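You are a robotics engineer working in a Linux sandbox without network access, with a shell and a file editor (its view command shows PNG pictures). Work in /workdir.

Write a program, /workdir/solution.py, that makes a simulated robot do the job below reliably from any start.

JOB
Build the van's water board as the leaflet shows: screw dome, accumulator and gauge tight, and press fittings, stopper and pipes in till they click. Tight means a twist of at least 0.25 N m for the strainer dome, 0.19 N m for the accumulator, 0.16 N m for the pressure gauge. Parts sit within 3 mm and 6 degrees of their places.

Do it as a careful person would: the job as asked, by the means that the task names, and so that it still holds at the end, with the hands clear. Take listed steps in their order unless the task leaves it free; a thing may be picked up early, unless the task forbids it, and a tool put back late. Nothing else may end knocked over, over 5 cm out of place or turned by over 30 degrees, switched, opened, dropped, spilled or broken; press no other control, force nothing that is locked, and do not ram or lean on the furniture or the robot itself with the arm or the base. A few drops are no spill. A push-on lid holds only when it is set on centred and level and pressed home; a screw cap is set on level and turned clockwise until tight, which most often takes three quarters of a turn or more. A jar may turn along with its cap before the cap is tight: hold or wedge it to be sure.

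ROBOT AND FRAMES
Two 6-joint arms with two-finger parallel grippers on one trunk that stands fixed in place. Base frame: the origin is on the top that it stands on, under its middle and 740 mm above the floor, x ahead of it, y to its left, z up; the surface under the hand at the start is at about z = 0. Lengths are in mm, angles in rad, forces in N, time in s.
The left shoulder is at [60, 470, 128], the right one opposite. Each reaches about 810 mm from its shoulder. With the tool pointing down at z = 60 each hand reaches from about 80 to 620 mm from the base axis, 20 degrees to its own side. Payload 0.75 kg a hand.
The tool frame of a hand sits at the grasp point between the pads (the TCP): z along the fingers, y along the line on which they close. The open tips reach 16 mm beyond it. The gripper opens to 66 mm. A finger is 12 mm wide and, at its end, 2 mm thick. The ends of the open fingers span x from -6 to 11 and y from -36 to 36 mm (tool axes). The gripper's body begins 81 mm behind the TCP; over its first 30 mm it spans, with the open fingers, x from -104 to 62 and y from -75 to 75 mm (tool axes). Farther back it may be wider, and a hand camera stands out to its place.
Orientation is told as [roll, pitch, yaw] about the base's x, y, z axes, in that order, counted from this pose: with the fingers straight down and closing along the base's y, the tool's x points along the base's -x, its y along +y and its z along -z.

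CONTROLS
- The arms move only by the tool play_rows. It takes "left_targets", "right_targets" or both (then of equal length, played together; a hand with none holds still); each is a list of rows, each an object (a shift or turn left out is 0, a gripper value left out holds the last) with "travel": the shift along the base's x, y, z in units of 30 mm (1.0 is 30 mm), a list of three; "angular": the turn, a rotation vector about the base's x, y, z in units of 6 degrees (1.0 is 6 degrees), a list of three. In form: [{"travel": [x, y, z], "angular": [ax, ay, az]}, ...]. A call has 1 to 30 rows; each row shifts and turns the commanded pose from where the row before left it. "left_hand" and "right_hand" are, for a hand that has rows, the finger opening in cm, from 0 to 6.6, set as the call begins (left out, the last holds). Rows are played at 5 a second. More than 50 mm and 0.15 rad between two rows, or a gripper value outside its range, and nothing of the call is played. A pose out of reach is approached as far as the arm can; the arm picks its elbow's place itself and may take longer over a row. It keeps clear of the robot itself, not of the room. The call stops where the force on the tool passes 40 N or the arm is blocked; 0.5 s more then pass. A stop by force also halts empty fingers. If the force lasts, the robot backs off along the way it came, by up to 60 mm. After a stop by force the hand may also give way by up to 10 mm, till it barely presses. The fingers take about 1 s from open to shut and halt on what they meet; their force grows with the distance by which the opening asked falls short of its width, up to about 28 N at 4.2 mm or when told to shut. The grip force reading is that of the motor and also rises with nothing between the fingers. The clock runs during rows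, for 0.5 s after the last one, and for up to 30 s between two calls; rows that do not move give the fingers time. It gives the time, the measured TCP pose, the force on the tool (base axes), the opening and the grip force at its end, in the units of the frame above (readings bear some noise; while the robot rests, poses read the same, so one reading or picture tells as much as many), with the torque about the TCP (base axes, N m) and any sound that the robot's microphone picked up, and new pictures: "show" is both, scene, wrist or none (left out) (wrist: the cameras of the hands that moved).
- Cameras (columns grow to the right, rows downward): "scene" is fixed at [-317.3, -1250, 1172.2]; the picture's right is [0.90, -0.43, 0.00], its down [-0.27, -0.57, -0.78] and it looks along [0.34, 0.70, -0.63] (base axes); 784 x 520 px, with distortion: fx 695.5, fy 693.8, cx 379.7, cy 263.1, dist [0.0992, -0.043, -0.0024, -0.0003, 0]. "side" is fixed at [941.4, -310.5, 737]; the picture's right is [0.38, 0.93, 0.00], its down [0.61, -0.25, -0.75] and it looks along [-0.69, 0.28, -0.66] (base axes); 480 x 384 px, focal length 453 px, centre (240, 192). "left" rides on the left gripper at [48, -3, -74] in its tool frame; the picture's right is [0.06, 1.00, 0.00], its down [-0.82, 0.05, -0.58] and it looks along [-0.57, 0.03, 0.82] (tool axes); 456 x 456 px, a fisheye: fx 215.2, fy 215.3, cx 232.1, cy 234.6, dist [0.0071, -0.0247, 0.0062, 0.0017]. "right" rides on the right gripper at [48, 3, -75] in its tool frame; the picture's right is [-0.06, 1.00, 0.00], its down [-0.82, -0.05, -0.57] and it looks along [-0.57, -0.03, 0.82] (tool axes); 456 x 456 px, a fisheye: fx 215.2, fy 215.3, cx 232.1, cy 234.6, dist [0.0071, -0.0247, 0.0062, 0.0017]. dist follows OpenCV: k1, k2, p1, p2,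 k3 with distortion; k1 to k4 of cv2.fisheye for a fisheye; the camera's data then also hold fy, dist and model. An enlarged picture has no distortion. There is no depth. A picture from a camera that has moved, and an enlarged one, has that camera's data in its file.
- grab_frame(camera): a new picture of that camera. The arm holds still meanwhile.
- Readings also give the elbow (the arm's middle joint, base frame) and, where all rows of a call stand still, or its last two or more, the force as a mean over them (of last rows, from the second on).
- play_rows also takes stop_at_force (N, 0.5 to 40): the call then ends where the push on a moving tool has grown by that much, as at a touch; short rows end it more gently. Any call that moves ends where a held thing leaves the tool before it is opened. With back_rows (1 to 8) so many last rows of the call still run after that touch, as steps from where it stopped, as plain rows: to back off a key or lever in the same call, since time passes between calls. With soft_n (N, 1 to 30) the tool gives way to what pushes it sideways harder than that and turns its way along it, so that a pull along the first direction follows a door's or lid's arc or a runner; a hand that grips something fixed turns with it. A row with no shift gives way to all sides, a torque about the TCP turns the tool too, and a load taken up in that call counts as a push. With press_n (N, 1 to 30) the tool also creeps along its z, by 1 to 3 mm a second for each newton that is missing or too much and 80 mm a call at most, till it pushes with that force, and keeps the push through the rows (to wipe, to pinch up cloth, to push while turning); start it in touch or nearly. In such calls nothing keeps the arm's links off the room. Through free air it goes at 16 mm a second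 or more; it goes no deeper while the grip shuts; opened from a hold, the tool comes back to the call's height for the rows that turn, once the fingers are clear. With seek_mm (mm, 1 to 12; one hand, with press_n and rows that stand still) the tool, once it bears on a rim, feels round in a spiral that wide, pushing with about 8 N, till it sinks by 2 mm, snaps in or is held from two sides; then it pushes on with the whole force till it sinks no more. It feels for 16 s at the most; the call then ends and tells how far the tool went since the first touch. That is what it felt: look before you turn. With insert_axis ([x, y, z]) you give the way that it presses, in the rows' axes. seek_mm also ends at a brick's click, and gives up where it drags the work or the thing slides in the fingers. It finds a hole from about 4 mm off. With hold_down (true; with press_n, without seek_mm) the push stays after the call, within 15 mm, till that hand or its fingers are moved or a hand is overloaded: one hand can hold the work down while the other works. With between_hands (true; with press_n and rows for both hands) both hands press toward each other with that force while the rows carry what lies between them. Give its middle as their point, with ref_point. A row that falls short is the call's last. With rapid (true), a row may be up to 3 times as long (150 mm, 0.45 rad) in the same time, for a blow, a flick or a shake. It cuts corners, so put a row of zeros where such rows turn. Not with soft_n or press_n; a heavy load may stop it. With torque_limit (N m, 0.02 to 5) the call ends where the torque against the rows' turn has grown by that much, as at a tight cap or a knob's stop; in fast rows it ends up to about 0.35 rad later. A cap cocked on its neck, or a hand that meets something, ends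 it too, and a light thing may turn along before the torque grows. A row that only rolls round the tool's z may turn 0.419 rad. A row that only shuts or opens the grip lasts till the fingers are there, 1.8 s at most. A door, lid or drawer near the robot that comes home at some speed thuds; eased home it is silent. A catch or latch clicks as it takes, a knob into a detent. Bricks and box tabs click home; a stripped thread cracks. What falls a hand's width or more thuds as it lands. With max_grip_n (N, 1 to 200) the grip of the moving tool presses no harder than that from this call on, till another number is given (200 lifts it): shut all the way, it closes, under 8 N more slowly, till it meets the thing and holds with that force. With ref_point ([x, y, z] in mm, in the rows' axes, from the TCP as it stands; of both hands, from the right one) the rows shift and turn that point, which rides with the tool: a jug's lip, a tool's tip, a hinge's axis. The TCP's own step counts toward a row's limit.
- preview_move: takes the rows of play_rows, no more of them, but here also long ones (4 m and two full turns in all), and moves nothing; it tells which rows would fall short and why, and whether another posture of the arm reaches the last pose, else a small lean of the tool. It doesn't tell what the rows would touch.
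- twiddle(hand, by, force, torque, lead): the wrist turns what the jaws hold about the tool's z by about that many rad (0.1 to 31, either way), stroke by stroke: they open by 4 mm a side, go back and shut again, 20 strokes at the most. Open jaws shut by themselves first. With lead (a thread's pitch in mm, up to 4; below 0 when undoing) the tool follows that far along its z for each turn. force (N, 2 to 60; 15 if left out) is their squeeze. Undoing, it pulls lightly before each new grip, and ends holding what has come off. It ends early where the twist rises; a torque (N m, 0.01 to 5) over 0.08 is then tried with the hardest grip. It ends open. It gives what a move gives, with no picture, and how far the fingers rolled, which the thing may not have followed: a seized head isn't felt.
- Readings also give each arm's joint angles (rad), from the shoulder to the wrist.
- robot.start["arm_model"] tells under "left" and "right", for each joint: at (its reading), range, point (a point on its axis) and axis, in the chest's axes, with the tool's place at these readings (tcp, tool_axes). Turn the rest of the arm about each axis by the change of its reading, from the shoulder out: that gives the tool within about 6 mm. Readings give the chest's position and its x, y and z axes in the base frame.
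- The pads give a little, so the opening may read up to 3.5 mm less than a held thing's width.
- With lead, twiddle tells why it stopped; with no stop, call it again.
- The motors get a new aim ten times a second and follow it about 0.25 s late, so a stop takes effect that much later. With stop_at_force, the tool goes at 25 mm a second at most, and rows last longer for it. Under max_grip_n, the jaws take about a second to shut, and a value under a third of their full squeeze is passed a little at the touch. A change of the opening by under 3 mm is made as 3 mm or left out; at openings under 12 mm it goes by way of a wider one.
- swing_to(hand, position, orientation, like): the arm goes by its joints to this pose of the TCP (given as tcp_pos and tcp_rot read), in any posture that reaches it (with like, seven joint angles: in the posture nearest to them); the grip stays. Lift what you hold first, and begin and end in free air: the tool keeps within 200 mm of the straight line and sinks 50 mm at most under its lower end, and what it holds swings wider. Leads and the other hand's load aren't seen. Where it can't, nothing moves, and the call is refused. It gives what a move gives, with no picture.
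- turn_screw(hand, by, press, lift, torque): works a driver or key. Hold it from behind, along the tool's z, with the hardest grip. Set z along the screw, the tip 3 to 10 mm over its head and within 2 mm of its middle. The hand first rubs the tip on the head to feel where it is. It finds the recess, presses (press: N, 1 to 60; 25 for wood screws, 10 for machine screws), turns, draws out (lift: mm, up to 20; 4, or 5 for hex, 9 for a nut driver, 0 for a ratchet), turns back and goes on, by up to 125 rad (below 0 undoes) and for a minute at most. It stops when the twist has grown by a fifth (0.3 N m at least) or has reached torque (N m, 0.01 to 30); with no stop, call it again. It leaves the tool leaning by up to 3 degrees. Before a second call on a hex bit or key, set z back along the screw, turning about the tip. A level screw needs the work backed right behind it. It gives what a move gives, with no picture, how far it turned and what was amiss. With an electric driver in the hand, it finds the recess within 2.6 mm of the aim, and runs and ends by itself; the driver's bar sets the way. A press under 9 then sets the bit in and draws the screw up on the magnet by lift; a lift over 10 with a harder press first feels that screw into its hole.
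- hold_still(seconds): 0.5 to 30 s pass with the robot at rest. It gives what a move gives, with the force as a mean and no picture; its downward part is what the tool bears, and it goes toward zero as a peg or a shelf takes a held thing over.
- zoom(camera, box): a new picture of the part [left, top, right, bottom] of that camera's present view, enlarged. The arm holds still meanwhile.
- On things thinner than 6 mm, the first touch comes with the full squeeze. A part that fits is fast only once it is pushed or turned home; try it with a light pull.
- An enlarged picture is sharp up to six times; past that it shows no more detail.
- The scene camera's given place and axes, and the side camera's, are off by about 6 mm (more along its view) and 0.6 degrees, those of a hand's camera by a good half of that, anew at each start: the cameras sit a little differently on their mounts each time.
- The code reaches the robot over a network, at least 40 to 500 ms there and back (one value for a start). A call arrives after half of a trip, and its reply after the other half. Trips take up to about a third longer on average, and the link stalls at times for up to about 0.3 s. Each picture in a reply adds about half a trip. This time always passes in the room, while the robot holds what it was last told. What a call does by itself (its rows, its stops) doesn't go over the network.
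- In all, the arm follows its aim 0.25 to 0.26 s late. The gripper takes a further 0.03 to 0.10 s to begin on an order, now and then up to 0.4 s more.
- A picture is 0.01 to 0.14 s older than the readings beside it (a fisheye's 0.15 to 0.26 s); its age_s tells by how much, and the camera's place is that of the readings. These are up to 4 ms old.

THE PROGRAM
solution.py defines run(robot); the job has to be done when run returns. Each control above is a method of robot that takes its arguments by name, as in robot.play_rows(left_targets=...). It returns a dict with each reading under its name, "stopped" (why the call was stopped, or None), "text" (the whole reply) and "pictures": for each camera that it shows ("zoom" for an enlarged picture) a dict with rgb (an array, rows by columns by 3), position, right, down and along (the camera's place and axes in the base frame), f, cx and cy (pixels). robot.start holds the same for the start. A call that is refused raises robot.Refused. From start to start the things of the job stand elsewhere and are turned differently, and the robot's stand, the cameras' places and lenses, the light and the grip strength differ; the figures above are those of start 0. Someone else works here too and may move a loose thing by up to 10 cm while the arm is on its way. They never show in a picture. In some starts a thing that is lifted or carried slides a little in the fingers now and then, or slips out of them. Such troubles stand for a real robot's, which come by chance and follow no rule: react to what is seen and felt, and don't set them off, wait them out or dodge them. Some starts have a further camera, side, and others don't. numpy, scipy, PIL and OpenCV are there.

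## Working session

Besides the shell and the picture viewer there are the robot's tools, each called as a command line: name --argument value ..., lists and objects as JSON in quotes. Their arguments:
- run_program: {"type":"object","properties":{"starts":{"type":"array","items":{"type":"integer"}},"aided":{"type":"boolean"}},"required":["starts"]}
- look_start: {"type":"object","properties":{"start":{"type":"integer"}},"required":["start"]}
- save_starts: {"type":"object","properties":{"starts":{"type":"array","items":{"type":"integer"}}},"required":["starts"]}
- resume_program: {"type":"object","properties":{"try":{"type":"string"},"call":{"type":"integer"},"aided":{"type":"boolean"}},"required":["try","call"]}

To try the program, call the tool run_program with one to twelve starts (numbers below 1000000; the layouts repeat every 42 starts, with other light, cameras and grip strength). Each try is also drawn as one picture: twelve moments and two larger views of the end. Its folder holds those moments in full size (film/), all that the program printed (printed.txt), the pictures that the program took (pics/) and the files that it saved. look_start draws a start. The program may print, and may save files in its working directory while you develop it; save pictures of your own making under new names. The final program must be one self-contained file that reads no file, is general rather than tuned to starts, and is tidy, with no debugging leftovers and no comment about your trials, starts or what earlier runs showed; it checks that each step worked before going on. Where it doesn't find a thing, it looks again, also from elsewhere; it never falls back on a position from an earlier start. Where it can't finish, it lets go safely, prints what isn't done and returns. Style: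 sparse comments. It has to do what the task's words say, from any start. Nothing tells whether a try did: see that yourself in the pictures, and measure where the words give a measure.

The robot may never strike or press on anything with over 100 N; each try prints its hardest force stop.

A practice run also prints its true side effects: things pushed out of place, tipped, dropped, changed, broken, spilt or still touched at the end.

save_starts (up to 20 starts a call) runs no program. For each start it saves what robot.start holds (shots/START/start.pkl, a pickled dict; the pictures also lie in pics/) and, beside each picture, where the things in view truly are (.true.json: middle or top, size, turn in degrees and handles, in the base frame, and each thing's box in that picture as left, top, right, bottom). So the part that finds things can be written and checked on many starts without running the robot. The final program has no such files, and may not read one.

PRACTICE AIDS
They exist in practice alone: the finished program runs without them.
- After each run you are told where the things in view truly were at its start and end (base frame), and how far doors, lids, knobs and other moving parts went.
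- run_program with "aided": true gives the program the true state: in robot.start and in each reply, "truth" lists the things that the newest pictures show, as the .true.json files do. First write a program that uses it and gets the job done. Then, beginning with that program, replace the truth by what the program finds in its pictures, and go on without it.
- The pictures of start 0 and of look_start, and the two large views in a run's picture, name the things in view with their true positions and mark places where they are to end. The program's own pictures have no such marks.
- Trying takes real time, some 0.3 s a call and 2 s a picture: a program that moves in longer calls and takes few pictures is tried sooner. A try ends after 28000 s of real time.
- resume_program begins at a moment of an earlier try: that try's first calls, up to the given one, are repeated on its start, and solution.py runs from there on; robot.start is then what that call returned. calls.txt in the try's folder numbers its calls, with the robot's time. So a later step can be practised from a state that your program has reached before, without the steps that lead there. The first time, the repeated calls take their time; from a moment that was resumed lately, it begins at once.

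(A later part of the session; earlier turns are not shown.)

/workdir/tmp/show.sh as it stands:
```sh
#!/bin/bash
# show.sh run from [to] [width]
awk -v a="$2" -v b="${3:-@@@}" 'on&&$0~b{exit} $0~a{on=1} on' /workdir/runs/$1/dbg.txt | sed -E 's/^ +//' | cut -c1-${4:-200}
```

run_program --starts '[0,2,5,8,11,12,16,19,29,32,33,39]' --aided true

```text
start 0: the program ran to its end; ended at 1403 s after 738 calls; force stops 0; side effects: none; picture: runs/021_start0/film.png
truly, at the start (base frame, mm): dome seal middle [325.0, 230.0, 19.0], turned -90.0 degrees; strainer screen middle [199.0, -32.0, 31.0], turned 141.0 degrees; strainer dome middle [327.0, 314.0, 34.0], turned -34.0 degrees; accumulator middle [241.0, 249.0, 36.0], turned -14.0 degrees; pressure gauge middle [336.0, 420.0, 23.0], turned -108.0 degrees; check fitting middle [441.0, -384.0, 21.0], turned -84.0 degrees; pipe tail middle [380.0, -320.0, 49.0], turned -90.0 degrees; check fitting middle [331.0, -408.0, 21.0], turned -161.0 degrees; pipe tail middle [380.0, -390.0, 49.0], turned -90.0 degrees; check fitting middle [304.0, -247.0, 21.0], turned 148.0 degrees; pipe tail middle [380.0, -250.0, 49.0], turned -90.0 degrees; port stopper middle [180.0, -413.0, 13.0], turned 103.0 degrees; manifold plate middle [340.0, -20.0, 36.0], turned -90.0 degrees; water kit board middle [330.0, -20.0, 15.0], turned -90.0 degrees; water board leaflet middle [607.0, 32.0, 133.0], turned -89.0 degrees
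truly, at the end (base frame, mm): dome seal middle [381.0, 89.0, 51.0], turned 96.0 degrees; strainer screen middle [381.0, 88.0, 73.0], turned -17.0 degrees; strainer dome middle [381.0, 88.0, 78.0], turned -34.0 degrees; accumulator middle [381.0, -20.0, 107.0], turned -167.0 degrees; pressure gauge middle [381.0, -125.0, 66.0], turned -10.0 degrees; check fitting middle [293.0, 88.0, 67.0], turned 135.0 degrees; pipe tail middle [293.0, 88.0, 119.0], turned 44.0 degrees; check fitting middle [293.0, 16.0, 67.0], turned -116.0 degrees; pipe tail middle [293.0, 16.0, 119.0], turned -148.0 degrees; check fitting middle [293.0, -56.0, 67.0], turned 110.0 degrees; pipe tail middle [293.0, -56.0, 119.0], turned 143.0 degrees; port stopper middle [293.0, -128.0, 55.0], turned 45.0 degrees; orange t-shirt middle [398.0, -757.0, 32.0], its own corners (two of the hem, then the upper outer ends) [[337.0, -761.0, 2.0], [390.0, -755.0, 1.0], [431.0, -858.0, 1.0], [347.0, -682.0, 1.0]], the middle of its top edge [481.0, -766.0, 3.0], 18% lying open
truly, parts that move: label printer cover turns from 0 (shut) to 110 (open) degrees: -0 at the start, -0 to -0 on the way, -0 at the end
The water board is built.

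start 2: the program ran to its end; ended at 875 s after 316 calls; force stops 0; side effects: wb base is still touched; wb seal is still touched; picture: runs/021_start2/film.png
truly, at the start (base frame, mm): dome seal middle [325.0, 230.0, 19.0], turned -90.0 degrees; strainer screen middle [264.0, 388.0, 31.0], turned 53.0 degrees; strainer dome middle [386.0, 419.0, 32.0], turned 130.0 degrees; accumulator middle [246.0, 243.0, 36.0], turned 66.0 degrees; pressure gauge middle [455.0, 290.0, 32.0], turned 142.0 degrees; check fitting middle [300.0, -241.0, 21.0], turned 160.0 degrees; pipe tail middle [380.0, -320.0, 49.0], turned -90.0 degrees; check fitting middle [440.0, -393.0, 21.0], turned 113.0 degrees; pipe tail middle [380.0, -390.0, 49.0], turned -90.0 degrees; check fitting middle [342.0, -343.0, 21.0], turned -41.0 degrees; pipe tail middle [380.0, -250.0, 49.0], turned -90.0 degrees; port stopper middle [205.0, -170.0, 20.0], turned 39.0 degrees; manifold plate middle [340.0, -20.0, 36.0], turned -90.0 degrees; water kit board middle [330.0, -20.0, 15.0], turned -90.0 degrees; water board leaflet middle [605.0, -24.0, 133.0], turned -92.0 degrees
truly, at the end (base frame, mm): dome seal middle [382.0, 87.0, 59.0], turned -2.0 degrees; strainer screen middle [264.0, 388.0, 31.0], turned 53.0 degrees; strainer dome middle [386.0, 419.0, 32.0], turned 130.0 degrees; accumulator middle [244.0, 239.0, 36.0], turned 59.0 degrees; pressure gauge middle [455.0, 290.0, 32.0], turned 142.0 degrees; check fitting middle [300.0, -241.0, 21.0], turned 160.0 degrees; pipe tail middle [380.0, -320.0, 49.0], turned -90.0 degrees; check fitting middle [440.0, -393.0, 21.0], turned 112.0 degrees; pipe tail middle [380.0, -390.0, 49.0], turned -90.0 degrees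; check fitting middle [342.0, -344.0, 21.0], turned -40.0 degrees; pipe tail middle [380.0, -250.0, 49.0], turned -90.0 degrees; port stopper middle [205.0, -170.0, 20.0], turned 39.0 degrees; manifold plate middle [341.0, -21.0, 36.0], turned -90.0 degrees; water kit board middle [330.0, -20.0, 15.0], turned -90.0 degrees; water board leaflet middle [605.0, -24.0, 133.0], turned -92.0 degrees; orange t-shirt middle [398.0, -757.0, 32.0], its own corners (two of the hem, then the upper outer ends) [[337.0, -761.0, 2.0], [390.0, -755.0, 1.0], [431.0, -858.0, 1.0], [347.0, -682.0, 1.0]], the middle of its top edge [481.0, -766.0, 3.0], 18% lying open
truly, parts that move: label printer cover turns from 0 (shut) to 110 (open) degrees: -0 at the start, -0 to -0 on the way, -0 at the end
seal: the fingers missed it
seal: the fingers missed it
seal: the fingers missed it
seal: the fingers missed it
seal: the fingers missed it
seal: the fingers missed it
seal: the fingers missed it
seal: the fingers missed it
ABORT

start 5: the program ran to its end; ended at 1493 s after 807 calls; force stops 0; side effects: none; picture: runs/021_start5/film.png
truly, at the start (base frame, mm): dome seal middle [325.0, 230.0, 19.0], turned -90.0 degrees; strainer screen middle [492.0, 399.0, 15.0], turned 90.0 degrees; strainer dome middle [202.0, 363.0, 34.0], turned -20.0 degrees; accumulator middle [292.0, 324.0, 36.0], turned -106.0 degrees; pressure gauge middle [452.0, 290.0, 32.0], turned 88.0 degrees; check fitting middle [439.0, -243.0, 21.0], turned 137.0 degrees; pipe tail middle [380.0, -320.0, 49.0], turned -90.0 degrees; check fitting middle [303.0, -364.0, 21.0], turned -11.0 degrees; pipe tail middle [380.0, -390.0, 49.0], turned -90.0 degrees; check fitting middle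 [439.0, -407.0, 21.0], turned -177.0 degrees; pipe tail middle [380.0, -250.0, 49.0], turned -90.0 degrees; port stopper middle [195.0, -277.0, 20.0], turned 46.0 degrees; manifold plate middle [340.0, -20.0, 36.0], turned -90.0 degrees; water kit board middle [330.0, -20.0, 15.0], turned -90.0 degrees; water board leaflet middle [610.0, 5.0, 133.0], turned -90.0 degrees
truly, at the end (base frame, mm): dome seal middle [382.0, 87.0, 51.0], turned 157.0 degrees; strainer screen middle [381.0, 87.0, 73.0], turned -45.0 degrees; strainer dome middle [382.0, 87.0, 78.0], turned -174.0 degrees; accumulator middle [382.0, -21.0, 107.0], turned -163.0 degrees; pressure gauge middle [381.0, -126.0, 66.0], turned 71.0 degrees; check fitting middle [294.0, 87.0, 67.0], turned 179.0 degrees; pipe tail middle [294.0, 87.0, 119.0], turned -142.0 degrees; check fitting middle [294.0, 15.0, 67.0], turned -179.0 degrees; pipe tail middle [294.0, 15.0, 119.0], turned -153.0 degrees; check fitting middle [293.0, -57.0, 67.0], turned 141.0 degrees; pipe tail middle [293.0, -57.0, 119.0], turned 169.0 degrees; port stopper middle [293.0, -129.0, 55.0], turned -120.0 degrees; orange t-shirt middle [398.0, -757.0, 32.0], its own corners (two of the hem, then the upper outer ends) [[337.0, -761.0, 2.0], [390.0, -755.0, 1.0], [431.0, -858.0, 1.0], [347.0, -682.0, 1.0]], the middle of its top edge [481.0, -766.0, 3.0], 18% lying open
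truly, parts that move: label printer cover turns from 0 (shut) to 110 (open) degrees: -0 at the start, -0 to -0 on the way, -0 at the end
The water board is built.

start 8: the program ran to its end; ended at 123 s after 51 calls; force stops 0; side effects: none; picture: runs/021_start8/film.png
truly, at the start (base frame, mm): dome seal middle [348.0, 229.0, 36.0], turned -87.0 degrees; strainer screen middle [245.0, 195.0, 31.0], turned -170.0 degrees; strainer dome middle [419.0, 407.0, 34.0], turned 152.0 degrees; accumulator middle [597.0, 254.0, 27.0], turned 174.0 degrees; pressure gauge middle [365.0, 230.0, 28.0], turned 1.0 degrees; check fitting middle [138.0, -168.0, 12.0], turned 1.0 degrees; pipe tail middle [380.0, -320.0, 49.0], turned -90.0 degrees; check fitting middle [211.0, -299.0, 21.0], turned 46.0 degrees; pipe tail middle [380.0, -390.0, 49.0], turned -90.0 degrees; check fitting middle [440.0, -339.0, 21.0], turned 1.0 degrees; pipe tail middle [380.0, -250.0, 49.0], turned -90.0 degrees; port stopper middle [171.0, -49.0, 11.0], turned 164.0 degrees; manifold plate middle [340.0, -20.0, 36.0], turned -90.0 degrees; water kit board middle [330.0, -20.0, 15.0], turned -90.0 degrees; water board leaflet middle [591.0, -41.0, 133.0], turned -90.0 degrees
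truly, at the end (base frame, mm): dome seal middle [128.0, 65.0, 2.0], turned 83.0 degrees; strainer screen middle [245.0, 195.0, 31.0], turned -170.0 degrees; strainer dome middle [419.0, 407.0, 34.0], turned 152.0 degrees; accumulator middle [597.0, 254.0, 27.0], turned 174.0 degrees; pressure gauge middle [44.0, 64.0, 17.0], turned -149.0 degrees; check fitting middle [138.0, -168.0, 12.0], turned 1.0 degrees; pipe tail middle [380.0, -320.0, 49.0], turned -90.0 degrees; check fitting middle [213.0, -296.0, 21.0], turned 53.0 degrees; pipe tail middle [380.0, -390.0, 49.0], turned -90.0 degrees; check fitting middle [443.0, -338.0, 21.0], turned 13.0 degrees; pipe tail middle [380.0, -250.0, 49.0], turned -90.0 degrees; port stopper middle [171.0, -49.0, 11.0], turned 164.0 degrees; manifold plate middle [340.0, -20.0, 36.0], turned -90.0 degrees; water kit board middle [330.0, -20.0, 15.0], turned -90.0 degrees; orange t-shirt middle [398.0, -757.0, 32.0], its own corners (two of the hem, then the upper outer ends) [[337.0, -761.0, 2.0], [390.0, -755.0, 1.0], [431.0, -858.0, 1.0], [347.0, -682.0, 1.0]], the middle of its top edge [481.0, -766.0, 3.0], 18% lying open
seal: no grasp has room
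seal: no grasp has room
seal: no grasp has room
seal: no grasp has room
seal: no grasp has room
seal: no grasp has room
seal: no grasp has room
seal: no grasp has room
ABORT

start 11: the program ran to its end; ended at 1499 s after 787 calls; force stops 0; side effects: none; picture: runs/021_start11/film.png
truly, at the start (base frame, mm): dome seal middle [325.0, 230.0, 19.0], turned -90.0 degrees; strainer screen middle [208.0, 251.0, 31.0], turned -70.0 degrees; strainer dome middle [299.0, 362.0, 34.0], turned 19.0 degrees; accumulator middle [406.0, 522.0, 27.0], turned -66.0 degrees; pressure gauge middle [160.0, 333.0, 21.0], turned -90.0 degrees; check fitting middle [171.0, -167.0, 13.0], turned -117.0 degrees; pipe tail middle [380.0, -320.0, 49.0], turned -90.0 degrees; check fitting middle [234.0, -281.0, 21.0], turned -9.0 degrees; pipe tail middle [380.0, -390.0, 49.0], turned -90.0 degrees; check fitting middle [420.0, -392.0, 21.0], turned 148.0 degrees; pipe tail middle [380.0, -250.0, 49.0], turned -90.0 degrees; port stopper middle [334.0, -370.0, 20.0], turned 56.0 degrees; manifold plate middle [340.0, -20.0, 36.0], turned -90.0 degrees; water kit board middle [330.0, -20.0, 15.0], turned -90.0 degrees; water board leaflet middle [594.0, -39.0, 133.0], turned -88.0 degrees
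truly, at the end (base frame, mm): dome seal middle [382.0, 88.0, 51.0], turned 107.0 degrees; strainer screen middle [382.0, 87.0, 73.0], turned -43.0 degrees; strainer dome middle [382.0, 88.0, 78.0], turned 55.0 degrees; accumulator middle [382.0, -20.0, 107.0], turned 45.0 degrees; pressure gauge middle [381.0, -125.0, 66.0], turned -179.0 degrees; check fitting middle [294.0, 88.0, 67.0], turned 107.0 degrees; pipe tail middle [294.0, 88.0, 119.0], turned -143.0 degrees; check fitting middle [294.0, 16.0, 67.0], turned 124.0 degrees; pipe tail middle [294.0, 16.0, 119.0], turned -147.0 degrees; check fitting middle [294.0, -56.0, 67.0], turned -41.0 degrees; pipe tail middle [294.0, -56.0, 119.0], turned -157.0 degrees; port stopper middle [293.0, -128.0, 55.0], turned -71.0 degrees; orange t-shirt middle [398.0, -757.0, 32.0], its own corners (two of the hem, then the upper outer ends) [[337.0, -761.0, 2.0], [390.0, -755.0, 1.0], [431.0, -858.0, 1.0], [347.0, -682.0, 1.0]], the middle of its top edge [481.0, -766.0, 3.0], 18% lying open
truly, parts that move: label printer cover turns from 0 (shut) to 110 (open) degrees: -0 at the start, -0 to -0 on the way, -0 at the end
The water board is built.

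start 12: the program ran to its end; ended at 1455 s after 758 calls; force stops 0; side effects: none; picture: runs/021_start12/film.png
truly, at the start (base frame, mm): dome seal middle [325.0, 180.0, 19.0], turned -90.0 degrees; strainer screen middle [163.0, 115.0, 15.0], turned -88.0 degrees; strainer dome middle [176.0, 226.0, 31.0], turned -61.0 degrees; accumulator middle [495.0, 145.0, 29.0], turned -9.0 degrees; pressure gauge middle [211.0, 322.0, 32.0], turned -39.0 degrees; check fitting middle [314.0, -345.0, 21.0], turned -23.0 degrees; pipe tail middle [380.0, -370.0, 49.0], turned -90.0 degrees; check fitting middle [326.0, -440.0, 21.0], turned 59.0 degrees; pipe tail middle [380.0, -440.0, 49.0], turned -90.0 degrees; check fitting middle [356.0, -485.0, 21.0], turned -66.0 degrees; pipe tail middle [380.0, -300.0, 49.0], turned -90.0 degrees; port stopper middle [446.0, -321.0, 20.0], turned -80.0 degrees; manifold plate middle [340.0, -70.0, 36.0], turned -90.0 degrees; water kit board middle [330.0, -70.0, 15.0], turned -90.0 degrees; water board leaflet middle [607.0, -71.0, 133.0], turned -91.0 degrees
truly, at the end (base frame, mm): dome seal middle [382.0, 37.0, 51.0], turned -11.0 degrees; strainer screen middle [382.0, 37.0, 73.0], turned -26.0 degrees; strainer dome middle [382.0, 38.0, 78.0], turned 9.0 degrees; accumulator middle [381.0, -70.0, 107.0], turned -125.0 degrees; pressure gauge middle [381.0, -175.0, 66.0], turned 13.0 degrees; check fitting middle [294.0, 38.0, 67.0], turned -139.0 degrees; pipe tail middle [294.0, 38.0, 119.0], turned -163.0 degrees; check fitting middle [294.0, -34.0, 67.0], turned -180.0 degrees; pipe tail middle [294.0, -34.0, 119.0], turned -163.0 degrees; check fitting middle [293.0, -106.0, 67.0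], turned 157.0 degrees; pipe tail middle [293.0, -106.0, 119.0], turned -150.0 degrees; port stopper middle [293.0, -178.0, 55.0], turned -76.0 degrees; orange t-shirt middle [398.0, -807.0, 32.0], its own corners (two of the hem, then the upper outer ends) [[337.0, -811.0, 2.0], [390.0, -805.0, 1.0], [431.0, -908.0, 1.0], [347.0, -732.0, 1.0]], the middle of its top edge [481.0, -816.0, 3.0], 18% lying open
The water board is built.

start 16: the program ran to its end; ended at 1423 s after 764 calls; force stops 0; side effects: none; picture: runs/021_start16/film.png
truly, at the start (base frame, mm): dome seal middle [325.0, 230.0, 19.0], turned -90.0 degrees; strainer screen middle [349.0, 308.0, 31.0], turned 120.0 degrees; strainer dome middle [418.0, 421.0, 32.0], turned 123.0 degrees; accumulator middle [109.0, 56.0, 27.0], turned 176.0 degrees; pressure gauge middle [220.0, 219.0, 32.0], turned 153.0 degrees; check fitting middle [301.0, -385.0, 21.0], turned 158.0 degrees; pipe tail middle [380.0, -320.0, 49.0], turned -90.0 degrees; check fitting middle [487.0, -361.0, 14.0], turned 106.0 degrees; pipe tail middle [380.0, -390.0, 49.0], turned -90.0 degrees; check fitting middle [158.0, -213.0, 12.0], turned -169.0 degrees; pipe tail middle [380.0, -250.0, 49.0], turned -90.0 degrees; port stopper middle [210.0, -466.0, 18.0], turned -97.0 degrees; manifold plate middle [340.0, -20.0, 36.0], turned -90.0 degrees; water kit board middle [330.0, -20.0, 15.0], turned -90.0 degrees; water board leaflet middle [596.0, -25.0, 133.0], turned -91.0 degrees
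truly, at the end (base frame, mm): dome seal middle [380.0, 89.0, 51.0], turned 161.0 degrees; strainer screen middle [381.0, 88.0, 73.0], turned 105.0 degrees; strainer dome middle [381.0, 88.0, 78.0], turned -14.0 degrees; accumulator middle [381.0, -20.0, 107.0], turned 16.0 degrees; pressure gauge middle [381.0, -125.0, 66.0], turned 172.0 degrees; check fitting middle [293.0, 88.0, 67.0], turned 172.0 degrees; pipe tail middle [293.0, 88.0, 119.0], turned -134.0 degrees; check fitting middle [293.0, 16.0, 67.0], turned 90.0 degrees; pipe tail middle [293.0, 16.0, 119.0], turned -137.0 degrees; check fitting middle [293.0, -56.0, 67.0], turned -73.0 degrees; pipe tail middle [293.0, -56.0, 119.0], turned 10.0 degrees; port stopper middle [293.0, -128.0, 55.0], turned -16.0 degrees; orange t-shirt middle [398.0, -757.0, 32.0], its own corners (two of the hem, then the upper outer ends) [[337.0, -761.0, 2.0], [390.0, -755.0, 1.0], [431.0, -858.0, 1.0], [347.0, -682.0, 1.0]], the middle of its top edge [481.0, -766.0, 3.0], 18% lying open
stopper: the fingers missed it
The water board is built.

start 19: the program ran to its end; ended at 765 s after 306 calls; force stops 0; side effects: wb seal is still touched; picture: runs/021_start19/film.png
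truly, at the start (base frame, mm): dome seal middle [325.0, 230.0, 19.0], turned -90.0 degrees; strainer screen middle [218.0, -50.0, 31.0], turned 84.0 degrees; strainer dome middle [236.0, 286.0, 34.0], turned -91.0 degrees; accumulator middle [599.0, 390.0, 27.0], turned -166.0 degrees; pressure gauge middle [220.0, 371.0, 32.0], turned -130.0 degrees; check fitting middle [480.0, -268.0, 17.0], turned 36.0 degrees; pipe tail middle [380.0, -320.0, 49.0], turned -90.0 degrees; check fitting middle [130.0, -310.0, 12.0], turned 4.0 degrees; pipe tail middle [380.0, -390.0, 49.0], turned -90.0 degrees; check fitting middle [447.0, -435.0, 21.0], turned 162.0 degrees; pipe tail middle [380.0, -250.0, 49.0], turned -90.0 degrees; port stopper middle [339.0, -301.0, 20.0], turned -145.0 degrees; manifold plate middle [340.0, -20.0, 36.0], turned -90.0 degrees; water kit board middle [330.0, -20.0, 15.0], turned -90.0 degrees; water board leaflet middle [588.0, -13.0, 133.0], turned -89.0 degrees
truly, at the end (base frame, mm): dome seal middle [382.0, 87.0, 59.0], turned 110.0 degrees; strainer screen middle [218.0, -50.0, 31.0], turned 84.0 degrees; strainer dome middle [236.0, 286.0, 34.0], turned -91.0 degrees; accumulator middle [599.0, 390.0, 27.0], turned -166.0 degrees; pressure gauge middle [220.0, 371.0, 32.0], turned -130.0 degrees; check fitting middle [481.0, -268.0, 17.0], turned 37.0 degrees; pipe tail middle [380.0, -320.0, 49.0], turned -90.0 degrees; check fitting middle [130.0, -310.0, 12.0], turned 4.0 degrees; pipe tail middle [380.0, -390.0, 49.0], turned -90.0 degrees; check fitting middle [447.0, -435.0, 21.0], turned 162.0 degrees; pipe tail middle [380.0, -250.0, 49.0], turned -90.0 degrees; port stopper middle [340.0, -301.0, 20.0], turned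 -145.0 degrees; manifold plate middle [340.0, -19.0, 36.0], turned -90.0 degrees; water kit board middle [330.0, -20.0, 15.0], turned -90.0 degrees; water board leaflet middle [588.0, -13.0, 133.0], turned -89.0 degrees; orange t-shirt middle [398.0, -757.0, 32.0], its own corners (two of the hem, then the upper outer ends) [[337.0, -761.0, 2.0], [390.0, -755.0, 1.0], [431.0, -858.0, 1.0], [347.0, -682.0, 1.0]], the middle of its top edge [481.0, -766.0, 3.0], 18% lying open
truly, parts that move: label printer cover turns from 0 (shut) to 110 (open) degrees: -0 at the start, -0 to -0 on the way, -0 at the end
seal: the fingers missed it
seal: the fingers missed it
seal: the fingers missed it
seal: the fingers do not get round it
seal: the fingers missed it
seal: the fingers missed it
seal: the fingers missed it
seal: the fingers missed it
ABORT

start 29: the program ran to its end; ended at 1450 s after 744 calls; force stops 0; side effects: none; picture: runs/021_start29/film.png
truly, at the start (base frame, mm): dome seal middle [325.0, 230.0, 19.0], turned -90.0 degrees; strainer screen middle [414.0, 400.0, 31.0], turned 101.0 degrees; strainer dome middle [197.0, 20.0, 34.0], turned 30.0 degrees; accumulator middle [582.0, 227.0, 27.0], turned 168.0 degrees; pressure gauge middle [251.0, 254.0, 32.0], turned 29.0 degrees; check fitting middle [337.0, -403.0, 21.0], turned -66.0 degrees; pipe tail middle [380.0, -320.0, 49.0], turned -90.0 degrees; check fitting middle [220.0, -128.0, 21.0], turned 6.0 degrees; pipe tail middle [380.0, -390.0, 49.0], turned -90.0 degrees; check fitting middle [320.0, -281.0, 21.0], turned -47.0 degrees; pipe tail middle [380.0, -250.0, 49.0], turned -90.0 degrees; port stopper middle [222.0, -315.0, 20.0], turned 16.0 degrees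; manifold plate middle [340.0, -20.0, 36.0], turned -90.0 degrees; water kit board middle [330.0, -20.0, 15.0], turned -90.0 degrees; water board leaflet middle [593.0, -100.0, 133.0], turned -91.0 degrees
truly, at the end (base frame, mm): dome seal middle [382.0, 88.0, 51.0], turned -12.0 degrees; strainer screen middle [381.0, 87.0, 73.0], turned 46.0 degrees; strainer dome middle [382.0, 88.0, 78.0], turned 36.0 degrees; accumulator middle [382.0, -20.0, 107.0], turned 62.0 degrees; pressure gauge middle [382.0, -125.0, 66.0], turned 11.0 degrees; check fitting middle [294.0, 88.0, 67.0], turned -155.0 degrees; pipe tail middle [294.0, 88.0, 119.0], turned -133.0 degrees; check fitting middle [294.0, 16.0, 67.0], turned -153.0 degrees; pipe tail middle [294.0, 16.0, 119.0], turned -160.0 degrees; check fitting middle [294.0, -56.0, 67.0], turned -164.0 degrees; pipe tail middle [294.0, -56.0, 119.0], turned 131.0 degrees; port stopper middle [294.0, -128.0, 55.0], turned -77.0 degrees; orange t-shirt middle [398.0, -757.0, 32.0], its own corners (two of the hem, then the upper outer ends) [[337.0, -761.0, 2.0], [390.0, -755.0, 1.0], [431.0, -858.0, 1.0], [347.0, -682.0, 1.0]], the middle of its top edge [481.0, -766.0, 3.0], 18% lying open
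The water board is built.

start 32: the program ran to its end; ended at 1574 s after 821 calls; force stops 0; side effects: none; picture: runs/021_start32/film.png
truly, at the start (base frame, mm): dome seal middle [325.0, 230.0, 19.0], turned -90.0 degrees; strainer screen middle [157.0, -47.0, 15.0], turned -91.0 degrees; strainer dome middle [203.0, 144.0, 34.0], turned -174.0 degrees; accumulator middle [611.0, 166.0, 27.0], turned 170.0 degrees; pressure gauge middle [299.0, 180.0, 32.0], turned -81.0 degrees; check fitting middle [427.0, -306.0, 21.0], turned -42.0 degrees; pipe tail middle [380.0, -320.0, 49.0], turned -90.0 degrees; check fitting middle [220.0, 52.0, 21.0], turned -116.0 degrees; pipe tail middle [380.0, -390.0, 49.0], turned -90.0 degrees; check fitting middle [365.0, -472.0, 13.0], turned -159.0 degrees; pipe tail middle [380.0, -250.0, 49.0], turned -90.0 degrees; port stopper middle [224.0, -234.0, 20.0], turned -57.0 degrees; manifold plate middle [340.0, -20.0, 36.0], turned -90.0 degrees; water kit board middle [330.0, -20.0, 15.0], turned -90.0 degrees; water board leaflet middle [600.0, -118.0, 133.0], turned -93.0 degrees
truly, at the end (base frame, mm): dome seal middle [381.0, 89.0, 51.0], turned -12.0 degrees; strainer screen middle [381.0, 89.0, 73.0], turned 132.0 degrees; strainer dome middle [381.0, 88.0, 78.0], turned 37.0 degrees; accumulator middle [381.0, -20.0, 107.0], turned -164.0 degrees; pressure gauge middle [381.0, -125.0, 66.0], turned -35.0 degrees; check fitting middle [293.0, 88.0, 67.0], turned -162.0 degrees; pipe tail middle [293.0, 88.0, 119.0], turned -150.0 degrees; check fitting middle [293.0, 16.0, 67.0], turned 165.0 degrees; pipe tail middle [293.0, 16.0, 119.0], turned -106.0 degrees; check fitting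 middle [293.0, -56.0, 67.0], turned -44.0 degrees; pipe tail middle [293.0, -56.0, 119.0], turned -180.0 degrees; port stopper middle [293.0, -128.0, 55.0], turned -76.0 degrees; orange t-shirt middle [398.0, -757.0, 32.0], its own corners (two of the hem, then the upper outer ends) [[337.0, -761.0, 2.0], [390.0, -755.0, 1.0], [431.0, -858.0, 1.0], [347.0, -682.0, 1.0]], the middle of its top edge [481.0, -766.0, 3.0], 18% lying open
truly, parts that move: label printer cover turns from 0 (shut) to 110 (open) degrees: -0 at the start, -0 to -0 on the way, -0 at the end
gauge: it is not where it was
The water board is built.

start 33: the program ran to its end; ended at 1882 s after 806 calls; force stops 0; side effects: none; picture: runs/021_start33/film.png
truly, at the start (base frame, mm): dome seal middle [325.0, 280.0, 19.0], turned -90.0 degrees; strainer screen middle [256.0, 451.0, 31.0], turned -164.0 degrees; strainer dome middle [358.0, 363.0, 34.0], turned -57.0 degrees; accumulator middle [200.0, 184.0, 37.0], turned 57.0 degrees; pressure gauge middle [526.0, 338.0, 23.0], turned -28.0 degrees; check fitting middle [440.0, -201.0, 21.0], turned 131.0 degrees; pipe tail middle [380.0, -270.0, 49.0], turned -90.0 degrees; check fitting middle [295.0, -376.0, 21.0], turned -165.0 degrees; pipe tail middle [380.0, -340.0, 49.0], turned -90.0 degrees; check fitting middle [321.0, -237.0, 21.0], turned 124.0 degrees; pipe tail middle [380.0, -200.0, 49.0], turned -90.0 degrees; port stopper middle [452.0, -260.0, 20.0], turned -142.0 degrees; manifold plate middle [340.0, 30.0, 36.0], turned -90.0 degrees; water kit board middle [330.0, 30.0, 15.0], turned -90.0 degrees; water board leaflet middle [602.0, 27.0, 133.0], turned -91.0 degrees
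truly, at the end (base frame, mm): dome seal middle [381.0, 138.0, 51.0], turned -26.0 degrees; strainer screen middle [381.0, 138.0, 73.0], turned 58.0 degrees; strainer dome middle [381.0, 138.0, 78.0], turned -100.0 degrees; accumulator middle [382.0, 30.0, 107.0], turned 179.0 degrees; pressure gauge middle [382.0, -75.0, 66.0], turned 43.0 degrees; check fitting middle [293.0, 138.0, 67.0], turned -139.0 degrees; pipe tail middle [293.0, 138.0, 119.0], turned -120.0 degrees; check fitting middle [294.0, 66.0, 67.0], turned -158.0 degrees; pipe tail middle [294.0, 66.0, 119.0], turned -161.0 degrees; check fitting middle [294.0, -6.0, 67.0], turned -99.0 degrees; pipe tail middle [294.0, -6.0, 119.0], turned 148.0 degrees; port stopper middle [294.0, -78.0, 55.0], turned -75.0 degrees; orange t-shirt middle [398.0, -707.0, 32.0], its own corners (two of the hem, then the upper outer ends) [[337.0, -711.0, 2.0], [390.0, -705.0, 1.0], [431.0, -808.0, 1.0], [347.0, -632.0, 1.0]], the middle of its top edge [481.0, -716.0, 3.0], 18% lying open
The water board is built.

start 39: the program ran to its end; ended at 1378 s after 719 calls; force stops 0; side effects: wb stopper is still touched; picture: runs/021_start39/film.png
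truly, at the start (base frame, mm): dome seal middle [325.0, 230.0, 19.0], turned -90.0 degrees; strainer screen middle [260.0, 191.0, 31.0], turned -147.0 degrees; strainer dome middle [343.0, 402.0, 34.0], turned -163.0 degrees; accumulator middle [252.0, 422.0, 34.0], turned 34.0 degrees; pressure gauge middle [497.0, 340.0, 16.0], turned 98.0 degrees; check fitting middle [495.0, -277.0, 13.0], turned -129.0 degrees; pipe tail middle [380.0, -320.0, 49.0], turned -90.0 degrees; check fitting middle [449.0, -496.0, 12.0], turned 139.0 degrees; pipe tail middle [380.0, -390.0, 49.0], turned -90.0 degrees; check fitting middle [359.0, -426.0, 21.0], turned 72.0 degrees; pipe tail middle [380.0, -250.0, 49.0], turned -90.0 degrees; port stopper middle [496.0, -407.0, 18.0], turned 20.0 degrees; manifold plate middle [340.0, -20.0, 36.0], turned -90.0 degrees; water kit board middle [330.0, -20.0, 15.0], turned -90.0 degrees; water board leaflet middle [597.0, -22.0, 133.0], turned -90.0 degrees
truly, at the end (base frame, mm): dome seal middle [380.0, 88.0, 51.0], turned 99.0 degrees; strainer screen middle [381.0, 87.0, 73.0], turned -169.0 degrees; strainer dome middle [381.0, 88.0, 78.0], turned -147.0 degrees; accumulator middle [381.0, -20.0, 107.0], turned -164.0 degrees; pressure gauge middle [381.0, -125.0, 66.0], turned 90.0 degrees; check fitting middle [293.0, 88.0, 67.0], turned -14.0 degrees; pipe tail middle [380.0, -320.0, 49.0], turned -90.0 degrees; check fitting middle [293.0, 16.0, 67.0], turned 91.0 degrees; pipe tail middle [380.0, -390.0, 49.0], turned -90.0 degrees; check fitting middle [293.0, -56.0, 67.0], turned 136.0 degrees; pipe tail middle [380.0, -250.0, 49.0], turned -90.0 degrees; port stopper middle [510.0, -341.0, 18.0], turned 22.0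 degrees; water board leaflet middle [597.0, -22.0, 133.0], turned -90.0 degrees; water kit board middle [330.0, -20.0, 15.0], turned -90.0 degrees; manifold plate middle [339.0, -20.0, 36.0], turned -90.0 degrees; orange t-shirt middle [398.0, -757.0, 32.0], its own corners (two of the hem, then the upper outer ends) [[337.0, -761.0, 2.0], [390.0, -755.0, 1.0], [431.0, -858.0, 1.0], [347.0, -682.0, 1.0]], the middle of its top edge [481.0, -766.0, 3.0], 18% lying open
seal: it is not to be seen
stopper: the fingers missed it
stopper: the fingers missed it
stopper: the fingers missed it
stopper: the fingers missed it
stopper: the fingers missed it
stopper: it is not where it was
stopper: the fingers missed it
ABORT
```

```bash
cd /workdir; cp solution.py tmp/sol_021.py; for s in 2 19; do echo == $s; tmp/show.sh 021_start$s "HOVER seal" "!!" 150 | grep -v "^look"; done
```

```text
== 2
HOVER seal left tilt 10.0 at 13.8 open 23.2 [382.0 108.0 65.0] [.00 .00 1.0]
#35 t104 l16 tip [385.8 106.6 90.3] [-.01 .00] F [-4 6 -1] w 4.8 30.5
#37 t109 r17 [415.4 34.9 151.7] 46.5 F [-10 -8 -1]
hold [16, 17] [60.8 .89 1.4] [59.9 .89 1.4] [3.6 1.1 1.2 -.32 .52 .30]
#39 t111 l3 tip [382.3 110.2 69.7] [.01 -.01] F [0 -2 3] w 4.8 30.3
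hold [18, 19] [66.7 .92 1.5] [66.2 .92 1.5] [.45 .37 .36 .01 .16 .08]
#42 t114 l2 tip [383.2 110.2 64.6] [-.00 -.00] F [1 0 6] w 4.8 30.2
#43 t115 l2 tip [381.6 107.8 64.6] [.00 .00] F [-2 3 1] w 4.8 30.0
#44 t116 l2 [357.5 117.7 77.8] 9.6 F [-6 6 -1] w 22.7 .20
#45 t118 l6 [357.9 124.7 119.0] 9.2 F [0 0 -4]
CHECK seal
seen seal [380.6 108.5 58.3] [-.20 .07 .98] moved [-.99 .62 -8.3] [61.6 .88 1.8] [58.6 .87 1.7]
PICK seal left tilt 20.7 at 13.8 open 23.2 [381.0 108.3 56.4] [-.20 .07 .98]
#48 t124 r17 [361.3 -481.8 324.8] 10.1 F [6 0 4]
#50 t132 l32 [370.0 86.4 116.8] 20.5 F [-4 6 0]
seen seal [381.1 108.5 57.3] [-.21 .09 .97] moved [.42 -.01 -1.0] [52.8 .83 2.0]
#52 t135 l3 [375.4 87.1 104.2] 21.4 F [1 -1 3]
#53 t136 l6 [385.8 85.6 74.4] 21.3 F [0 0 3]
#54 t138 l2 [386.9 86.7 73.0] 21.2 F [0 0 2]
#55 t144 l5 [384.2 89.3 70.9] 20.4 F [-5 4 4] w 10.6 29.7
== 19
HOVER seal left tilt 10.0 at 13.8 open 23.2 [382.0 108.0 65.0] [.00 .00 1.0]
#35 t98 l27 tip [381.8 109.3 86.3] [.00 -.01] F [-6 8 -1] w 5.3 29.1
#37 t102 r17 [351.2 33.6 148.2] 46.8 F [1 0 3]
hold [16, 17] [75.3 .92 1.7] [70.9 .89 1.7] [2.5 -.54 -1.9 -.44 -.77 -.26]
#39 t104 l3 tip [383.6 107.5 72.9] [-.00 .01] F [2 -2 3] w 5.1 28.5
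hold [18, 19] [79.1 .95 1.7] [77.4 .94 1.7] [-.08 .63 -.47 -.49 .65 -.01]
#42 t106 l2 tip [381.6 106.8 67.5] [-.00 .01] F [-1 -2 7] w 5.1 29.2
#43 t107 l2 tip [381.5 106.7 67.5] [-.00 .00] F [-7 7 3] w 5.1 28.5
#44 t108 l2 tip [381.6 106.8 67.5] [-.00 .00] F [-2 2 8] w 5.1 28.9
#45 t109 l2 tip [381.7 106.8 67.5] [-.00 .00] F [-4 2 10] w 5.1 29.3
#46 t110 l2 [372.8 131.5 72.5] 10.0 F [0 -2 3] w 23.2 .10
#47 t112 l6 [365.9 130.7 110.5] 9.9 F [0 0 -5]
CHECK seal
seen seal [381.8 107.8 56.2] [.01 -.20 .98] moved [.15 .92 -13.3] [81.7 .94 2.0] [77.8 .91 2.0]
PICK seal left tilt 32.0 at 12.4 open 23.2 [381.8 108.2 54.2] [.01 -.20 .98]
#50 t117 r17 [365.4 -481.4 330.2] 10.5 F [0 0 -4]
#51 t119 l5 [352.2 120.2 109.1] 31.8 F [4 -8 -1]
seen seal [381.9 107.7 55.8] [.02 -.21 .98] moved [.01 -.01 -.39] [68.3 .93 2.1]
#53 t121 l3 [360.0 124.0 97.5] 31.7 F [-4 9 -1]
#54 t122 l6 [375.6 129.2 72.4] 31.4 F [1 -1 3]
#55 t129 l5 [374.5 126.5 73.3] 32.0 F [-1 -2 7] w 10.1 28.3
```

```bash
cd /workdir && tmp/show.sh 021_start39 "INSTALL stopper" @@@ 150 | grep -v "^look" | head -32; echo; tmp/show.sh 021_start16 "INSTALL stopper" "HOVER" 150 | grep -E "PICK|SET_D|seen|!!| w .* [23][0-9]\.[0-9]$" | head; grep -E "UNSEEN" runs/021_start*/dbg.txt | cut -c1-120
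```

```text
INSTALL stopper
PICK stopper right tilt 49.3 at 3.2 open 30.0 [495.5 -385.5 36.5] [.02 -.01 -1.0]
#616 t1195 l14 [363.4 526.0 330.7] 12.3 F [2 -1 -3]
#617 t1196 r2 [252.6 -34.5 120.2] 49.9 F [2 2 -2] w 30.6 .10
#618 t1203 r30 [499.0 -429.6 63.5] 49.0 F [0 1 2]
seen stopper [496.4 -385.4 17.5] [.01 -.01 -1.0] moved [.54 .28 -1.0] [59.5 .96 1.8]
#620 t1204 r3 [497.4 -415.6 52.1] 49.3 F [1 0 2]
#621 t1206 r6 [497.4 -391.0 31.5] 49.5 F [2 -1 2]
#622 t1207 r2 [497.3 -390.9 31.4] 49.5 F [7 -2 -4]
#623 t1208 r2 [496.9 -392.1 31.5] 49.6 F [7 -1 -5]
#624 t1209 r5 [496.6 -392.1 31.6] 49.6 F [8 0 0] w 20.0 32.3
!! stopper: the fingers missed it
#625 t1211 r2 [495.8 -392.1 31.6] 49.6 F [6 -1 -4] w 32.1 .10
#626 t1212 r6 [497.9 -426.1 60.9] 49.8 F [-2 1 -4]
SEARCH stopper
#627 t1214 r2 [498.4 -426.1 62.6] 49.9 F [-1 1 -3] w 66.0 .00
#628 t1215 r5 [500.2 -473.4 182.5] 24.5 F [0 0 -5]
#630 t1221 r26 [492.2 -295.1 182.1] 23.8 F [-10 -6 -3]
#632 t1224 r13 [371.6 -390.1 166.5] 35.7 F [6 4 2]
seen stopper [495.5 -386.5 17.6] [.00 -.00 -1.0] moved [-.96 -1.1 .10] [41.9 .95 1.6] [12.4 .62 1.1]
PICK stopper right tilt 50.2 at 3.2 open 30.0 [495.5 -386.4 35.6] [.00 -.00 -1.0]
#634 t1228 r2 [371.9 -390.2 166.8] 35.7 F [4 2 0] w 29.9 .00
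#635 t1232 r15 [487.9 -342.6 62.1] 50.1 F [-5 -4 1]
seen stopper [495.8 -386.9 17.3] [-.00 -.00 -1.0] moved [.34 -.40 -.29] [53.9 .93 1.7]
#637 t1233 r3 [490.6 -355.9 52.6] 50.0 F [1 1 2]
#638 t1235 r6 [496.1 -379.5 30.9] 50.1 F [1 0 3]
#639 t1236 r2 [496.0 -381.8 30.8] 49.9 F [7 5 -4]
#640 t1237 r2 [495.0 -379.3 31.3] 49.9 F [8 3 -4]
#641 t1239 r5 [494.5 -379.4 31.7] 50.0 F [5 3 1] w 20.0 33.2
!! stopper: the fingers missed it
#642 t1240 r2 [494.4 -379.4 31.8] 50.0 F [-1 0 0] w 32.1 .10
#643 t1242 r6 [489.1 -344.7 61.0] 50.2 F [-1 -1 -5]

PICK stopper right tilt 49.3 at 3.2 open 30.0 [210.3 -445.4 36.0] [.01 .01 -1.0]
seen stopper [210.5 -445.7 17.7] [.01 .01 -1.0] moved [.04 -.36 -.35] [44.2 .87 1.9]
#618 t1184 r5 [216.7 -441.9 31.8] 49.3 F [0 0 3] w 19.9 32.7
!! stopper: the fingers missed it
seen stopper [210.0 -445.8 17.9] [.00 -.00 -1.0] moved [-.55 -.10 .25] [43.1 .92 1.7] [7.3 .52 1.1]
PICK stopper right tilt 49.7 at 3.2 open 30.0 [209.9 -445.7 35.9] [.00 -.00 -1.0]
seen stopper [209.4 -445.6 17.7] [-.00 .00 -1.0] moved [-.58 .19 -.21] [32.4 .87 1.5]
#633 t1214 r5 [215.4 -449.5 33.1] 50.4 F [2 -1 4] w 10.1 33.2
#634 t1216 r6 tip [208.7 -445.6 67.3] [.00 .00] F [-2 0 -4] w 10.1 33.2
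SET_DOWN stopper right tilt 40.0 at 3.2 open 30.0 [118.0 -140.0 11.0] [-1.0 .00 .00]
runs/021_start0/dbg.txt: UNSEEN blue fitting [6.6 .31 1.4]
runs/021_start11/dbg.txt: UNSEEN green fitting [13.0 .37 1.8]
runs/021_start32/dbg.txt: UNSEEN gauge [-.18 .06 -.91]
runs/021_start33/dbg.txt: UNSEEN stopper [2.1 .21 1.2]
runs/021_start39/dbg.txt: UNSEEN seal [.60 .23 .41] [.47 .27 .50]
runs/021_start39/dbg.txt: UNSEEN red pipe
runs/021_start39/dbg.txt: UNSEEN stopper [-.00 .00 -.82]
runs/021_start8/dbg.txt: UNSEEN seal [1.9 .56 .26]
```

```bash
cd /workdir && for s in 0 5 11 12 16 29 32 33 39; do echo -n "$s: "; awk '/^INSTALL/{n=substr($2,1,1) substr($3,1,1)} /^HOVER/{for(i=1;i<=NF;i++) if($i=="tilt") t=$(i+1)} /^PUSH_HOME/{t="top"} /^ *press/{p=$2} /heard/{match($0,/F \[[^]]*\]/); f=substr($0,RSTART+3,RLENGTH-4); split(f,a," "); printf "%s/%s p%s F%s %s; ", n,int(t)?int(t):t,p,a[3],$NF=="snap"?"":$NF} END{print ""}' runs/021_start$s/dbg.txt; done; for s in 0 5 11 12 16 29 32 33 39; do echo -n "$s: "; awk '/^SCREW/{printf " %s:",substr($2,1,3); k=0} /twist/{if($2>0.4){k++} else {if(k)printf " [%d]",k; k=0; printf " %s",$4}} END{print ""}' runs/021_start$s/dbg.txt; done | cut -c1-420; grep -h -A1 "^CHECK" runs/021_start*/dbg.txt >/dev/null; for n in seal screen dome accumulator gauge fitting stopper pipe; do echo -n "$n: "; cat runs/021_start*/dbg.txt | grep -B1 -E "^END.*$n True" | grep seen | sed -E 's/.*seen [a-z ]*\[[^ ]* [^ ]* ([^]]*)\].*moved \[[^]]*\] \[[^ ]* ([^ ]*) .*/\1(\2)/' | paste -sd' '; done
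```

```text
0: bf/50 p22 F25 ; gf/40 p22 F26 ; rf/50 p22 F24 ; s/top p16 F18 ; bp/20 p22 F27 ; gp/10 p14 F18 ; rp/.00 p14 F14 ; 
5: bf/50 p22 F25 ; gf/50 p22 F23 ; rf/top p23 F30 ; s/top p23 F25 ; bp/20 p22 F27 ; gp/10 p22 F23 ; rp/.00 p14 F16 ; 
11: bf/top p23 F28 ; gf/50 p22 F24 ; rf/50 p22 F22 ; s/top p16 F19 ; bp/20 p14 F15 ; gp/10 p22 F26 ; rp/.00 p22 F26 ; 
12: bf/top p23 F27 ; gf/top p23 F25 ; rf/top p23 F26 ; s/top p16 F15 ; bp/10 p14 F19 ; gp/.00 p22 F26 ; rp/.00 p22 F23 ; 
16: bf/50 p22 F26 ; gf/top p16 F21 ; rf/top p23 F29 ; s/top p16 F17 ; bp/20 p14 F13 ; gp/10 p14 F18 ; rp/.00 p22 F26 ; 
29: bf/50 p22 F26 ; gf/50 p22 F25 ; rf/50 p22 F24 ; s/top p23 F28 ; bp/20 p22 F29 ; gp/10 p22 F25 ; rp/.00 p22 F25 ; 
32: bf/50 p22 F27 ; gf/40 p22 F25 ; rf/50 p22 F23 ; s/top p16 F18 ; bp/20 p22 F23 ; gp/10 p22 F25 ; rp/.00 p22 F25 ; 
33: bf/50 p22 F25 ; gf/40 p22 F25 ; rf/top p23 F31 ; s/top p23 F27 ; bp/30 p14 F15 ; gp/20 p22 F24 ; rp/.00 p22 F27 ; 
39: bf/50 p22 F23 ; gf/50 p22 F23 ; rf/50 p22 F23 ; 
0:  dom: [5] .18 .37 .41 .45 .45 .53 acc: [6] .39 .42 .38 .40 .43 .36 .42 .38 .42 .46 gau: [11] .37 .34 .37 .35 .40 .40 .38 .38 .37 .40 .41
5:  dom: [5] .36 .60 acc: [6] .17 .41 .39 .45 gau: [11] .35 .34 .31 .38 .33 .31 .37 .32 .35 .34 .38 .32 .36 .37 .37 .38 .36 .38 .39
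11:  dom: [5] .42 .35 .50 .52 .46 .56 acc: [6] .31 .32 .30 .33 .30 .34 .34 .32 .32 .34 .35 .38 .35 .38 .38 .34 .41 .37 .44 gau: [12] .36 .39
12:  dom: [5] .44 .70 acc: [6] .28 .39 .38 .39 .38 .40 .35 .40 .41 .40 .42 gau: [11] .27 .27 .29 .31 .30 .32 .33 .33 .32 .35 .38
16:  dom: [4] .18 .52 acc: [6] .39 .41 .44 .43 .44 .43 .44 .46 gau: [11] .31 .38 .37 .39 .31 .33 .36 .37 .35 .40 .38 .36 .36 .49
29:  dom: [5] .48 .45 .70 acc: [6] .34 .36 .34 .36 .41 .39 .36 .41 .41 .39 .39 .41 .37 .43 gau: [12] .39
32:  dom: [5] .41 .39 .68 acc: [6] .38 .35 .36 .37 .37 .34 .39 .39 .37 .39 .39 .40 .43 .43 .43 .40 .45 gau: [11] .35 .36 .35 .38 .39 .37 .36 .38 .44
33:  dom: [5] .45 .59 acc: [6] .34 .33 .34 .32 .33 .33 .39 .39 .39 .37 .38 .39 .40 .38 .37 .40 .37 .42 .46 gau: [12] .34 .36 .39
39:  dom: [5] .35 .50 .57 acc: [6] .40 .45 gau: [11] .22 .30 .30 .33 .29 .30 .35 .34 .32 .33 .35 .33 .30 .37 .37 .32 .36 .35 .40
seal: 51.1(.95) 51.0(.97) 52.3(.95) 51.6(.96) 51.4(.97) 50.7(.97) 50.8(.97) 51.7(.98) 51.5(.96)
screen: 73.1(.76) 73.1(.75) 72.6(.79) 72.8(.85) 73.0(.79) 73.2(.83) 73.1(.77) 73.0(.80) 72.8(.74)
dome: 78.1(.61) 77.9(.68) 78.3(.67) 77.6(.73) 77.8(.68) 78.1(.65) 78.0(.63) 77.9(.73) 78.6(.65)
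accumulator: 107.0(.56) 107.0(.56) 106.8(.51) 106.5(.57) 106.8(.60) 107.3(.53) 107.3(.56) 107.0(.56) 107.2(.56)
gauge: 65.9(.85) 66.6(.82) 65.9(.81) 66.4(.84) 66.5(.81) 65.9(.82) 65.9(.82) 66.4(.82) 66.6(.80)
fitting: 66.5(.82) 66.7(.79) 66.6(.79) 67.1(.77) 66.8(.79) 66.8(.88) 67.5(.71) 67.1(.79) 67.7(.75) 66.1(.88) 66.7(.69) 67.5(.79) 66.2(.82) 66.2(.83) 66.3(.87) 66.2(.81) 66.4(.80) 66.3(.83) 65.9(.85) 65.9(.75) 66.5(.71) 67.1(.87) 67.0(.83) 66.9(.83) 66.8(.78) 66.8(.79) 67.3(.80)
stopper: 53.5(.76) 55.1(.88) 55.8(.87) 55.5(.84) 55.1(.89) 54.7(.93) 54.4(.86) 55.1(.89)
pipe: 118.5(.91) 119.3(.92) 119.6(.81) 119.0(.94) 119.2(.87) 119.2(.77) 119.3(.91) 118.7(.78) 118.9(.78) 118.0(.92) 118.8(.95) 119.7(.76) 118.7(.93) 119.1(.85) 119.0(.88) 119.5(.82) 118.6(.75) 118.3(.76) 118.7(.92) 119.0(.92) 119.2(.81) 118.7(.90) 119.4(.94) 119.4(.80)
```

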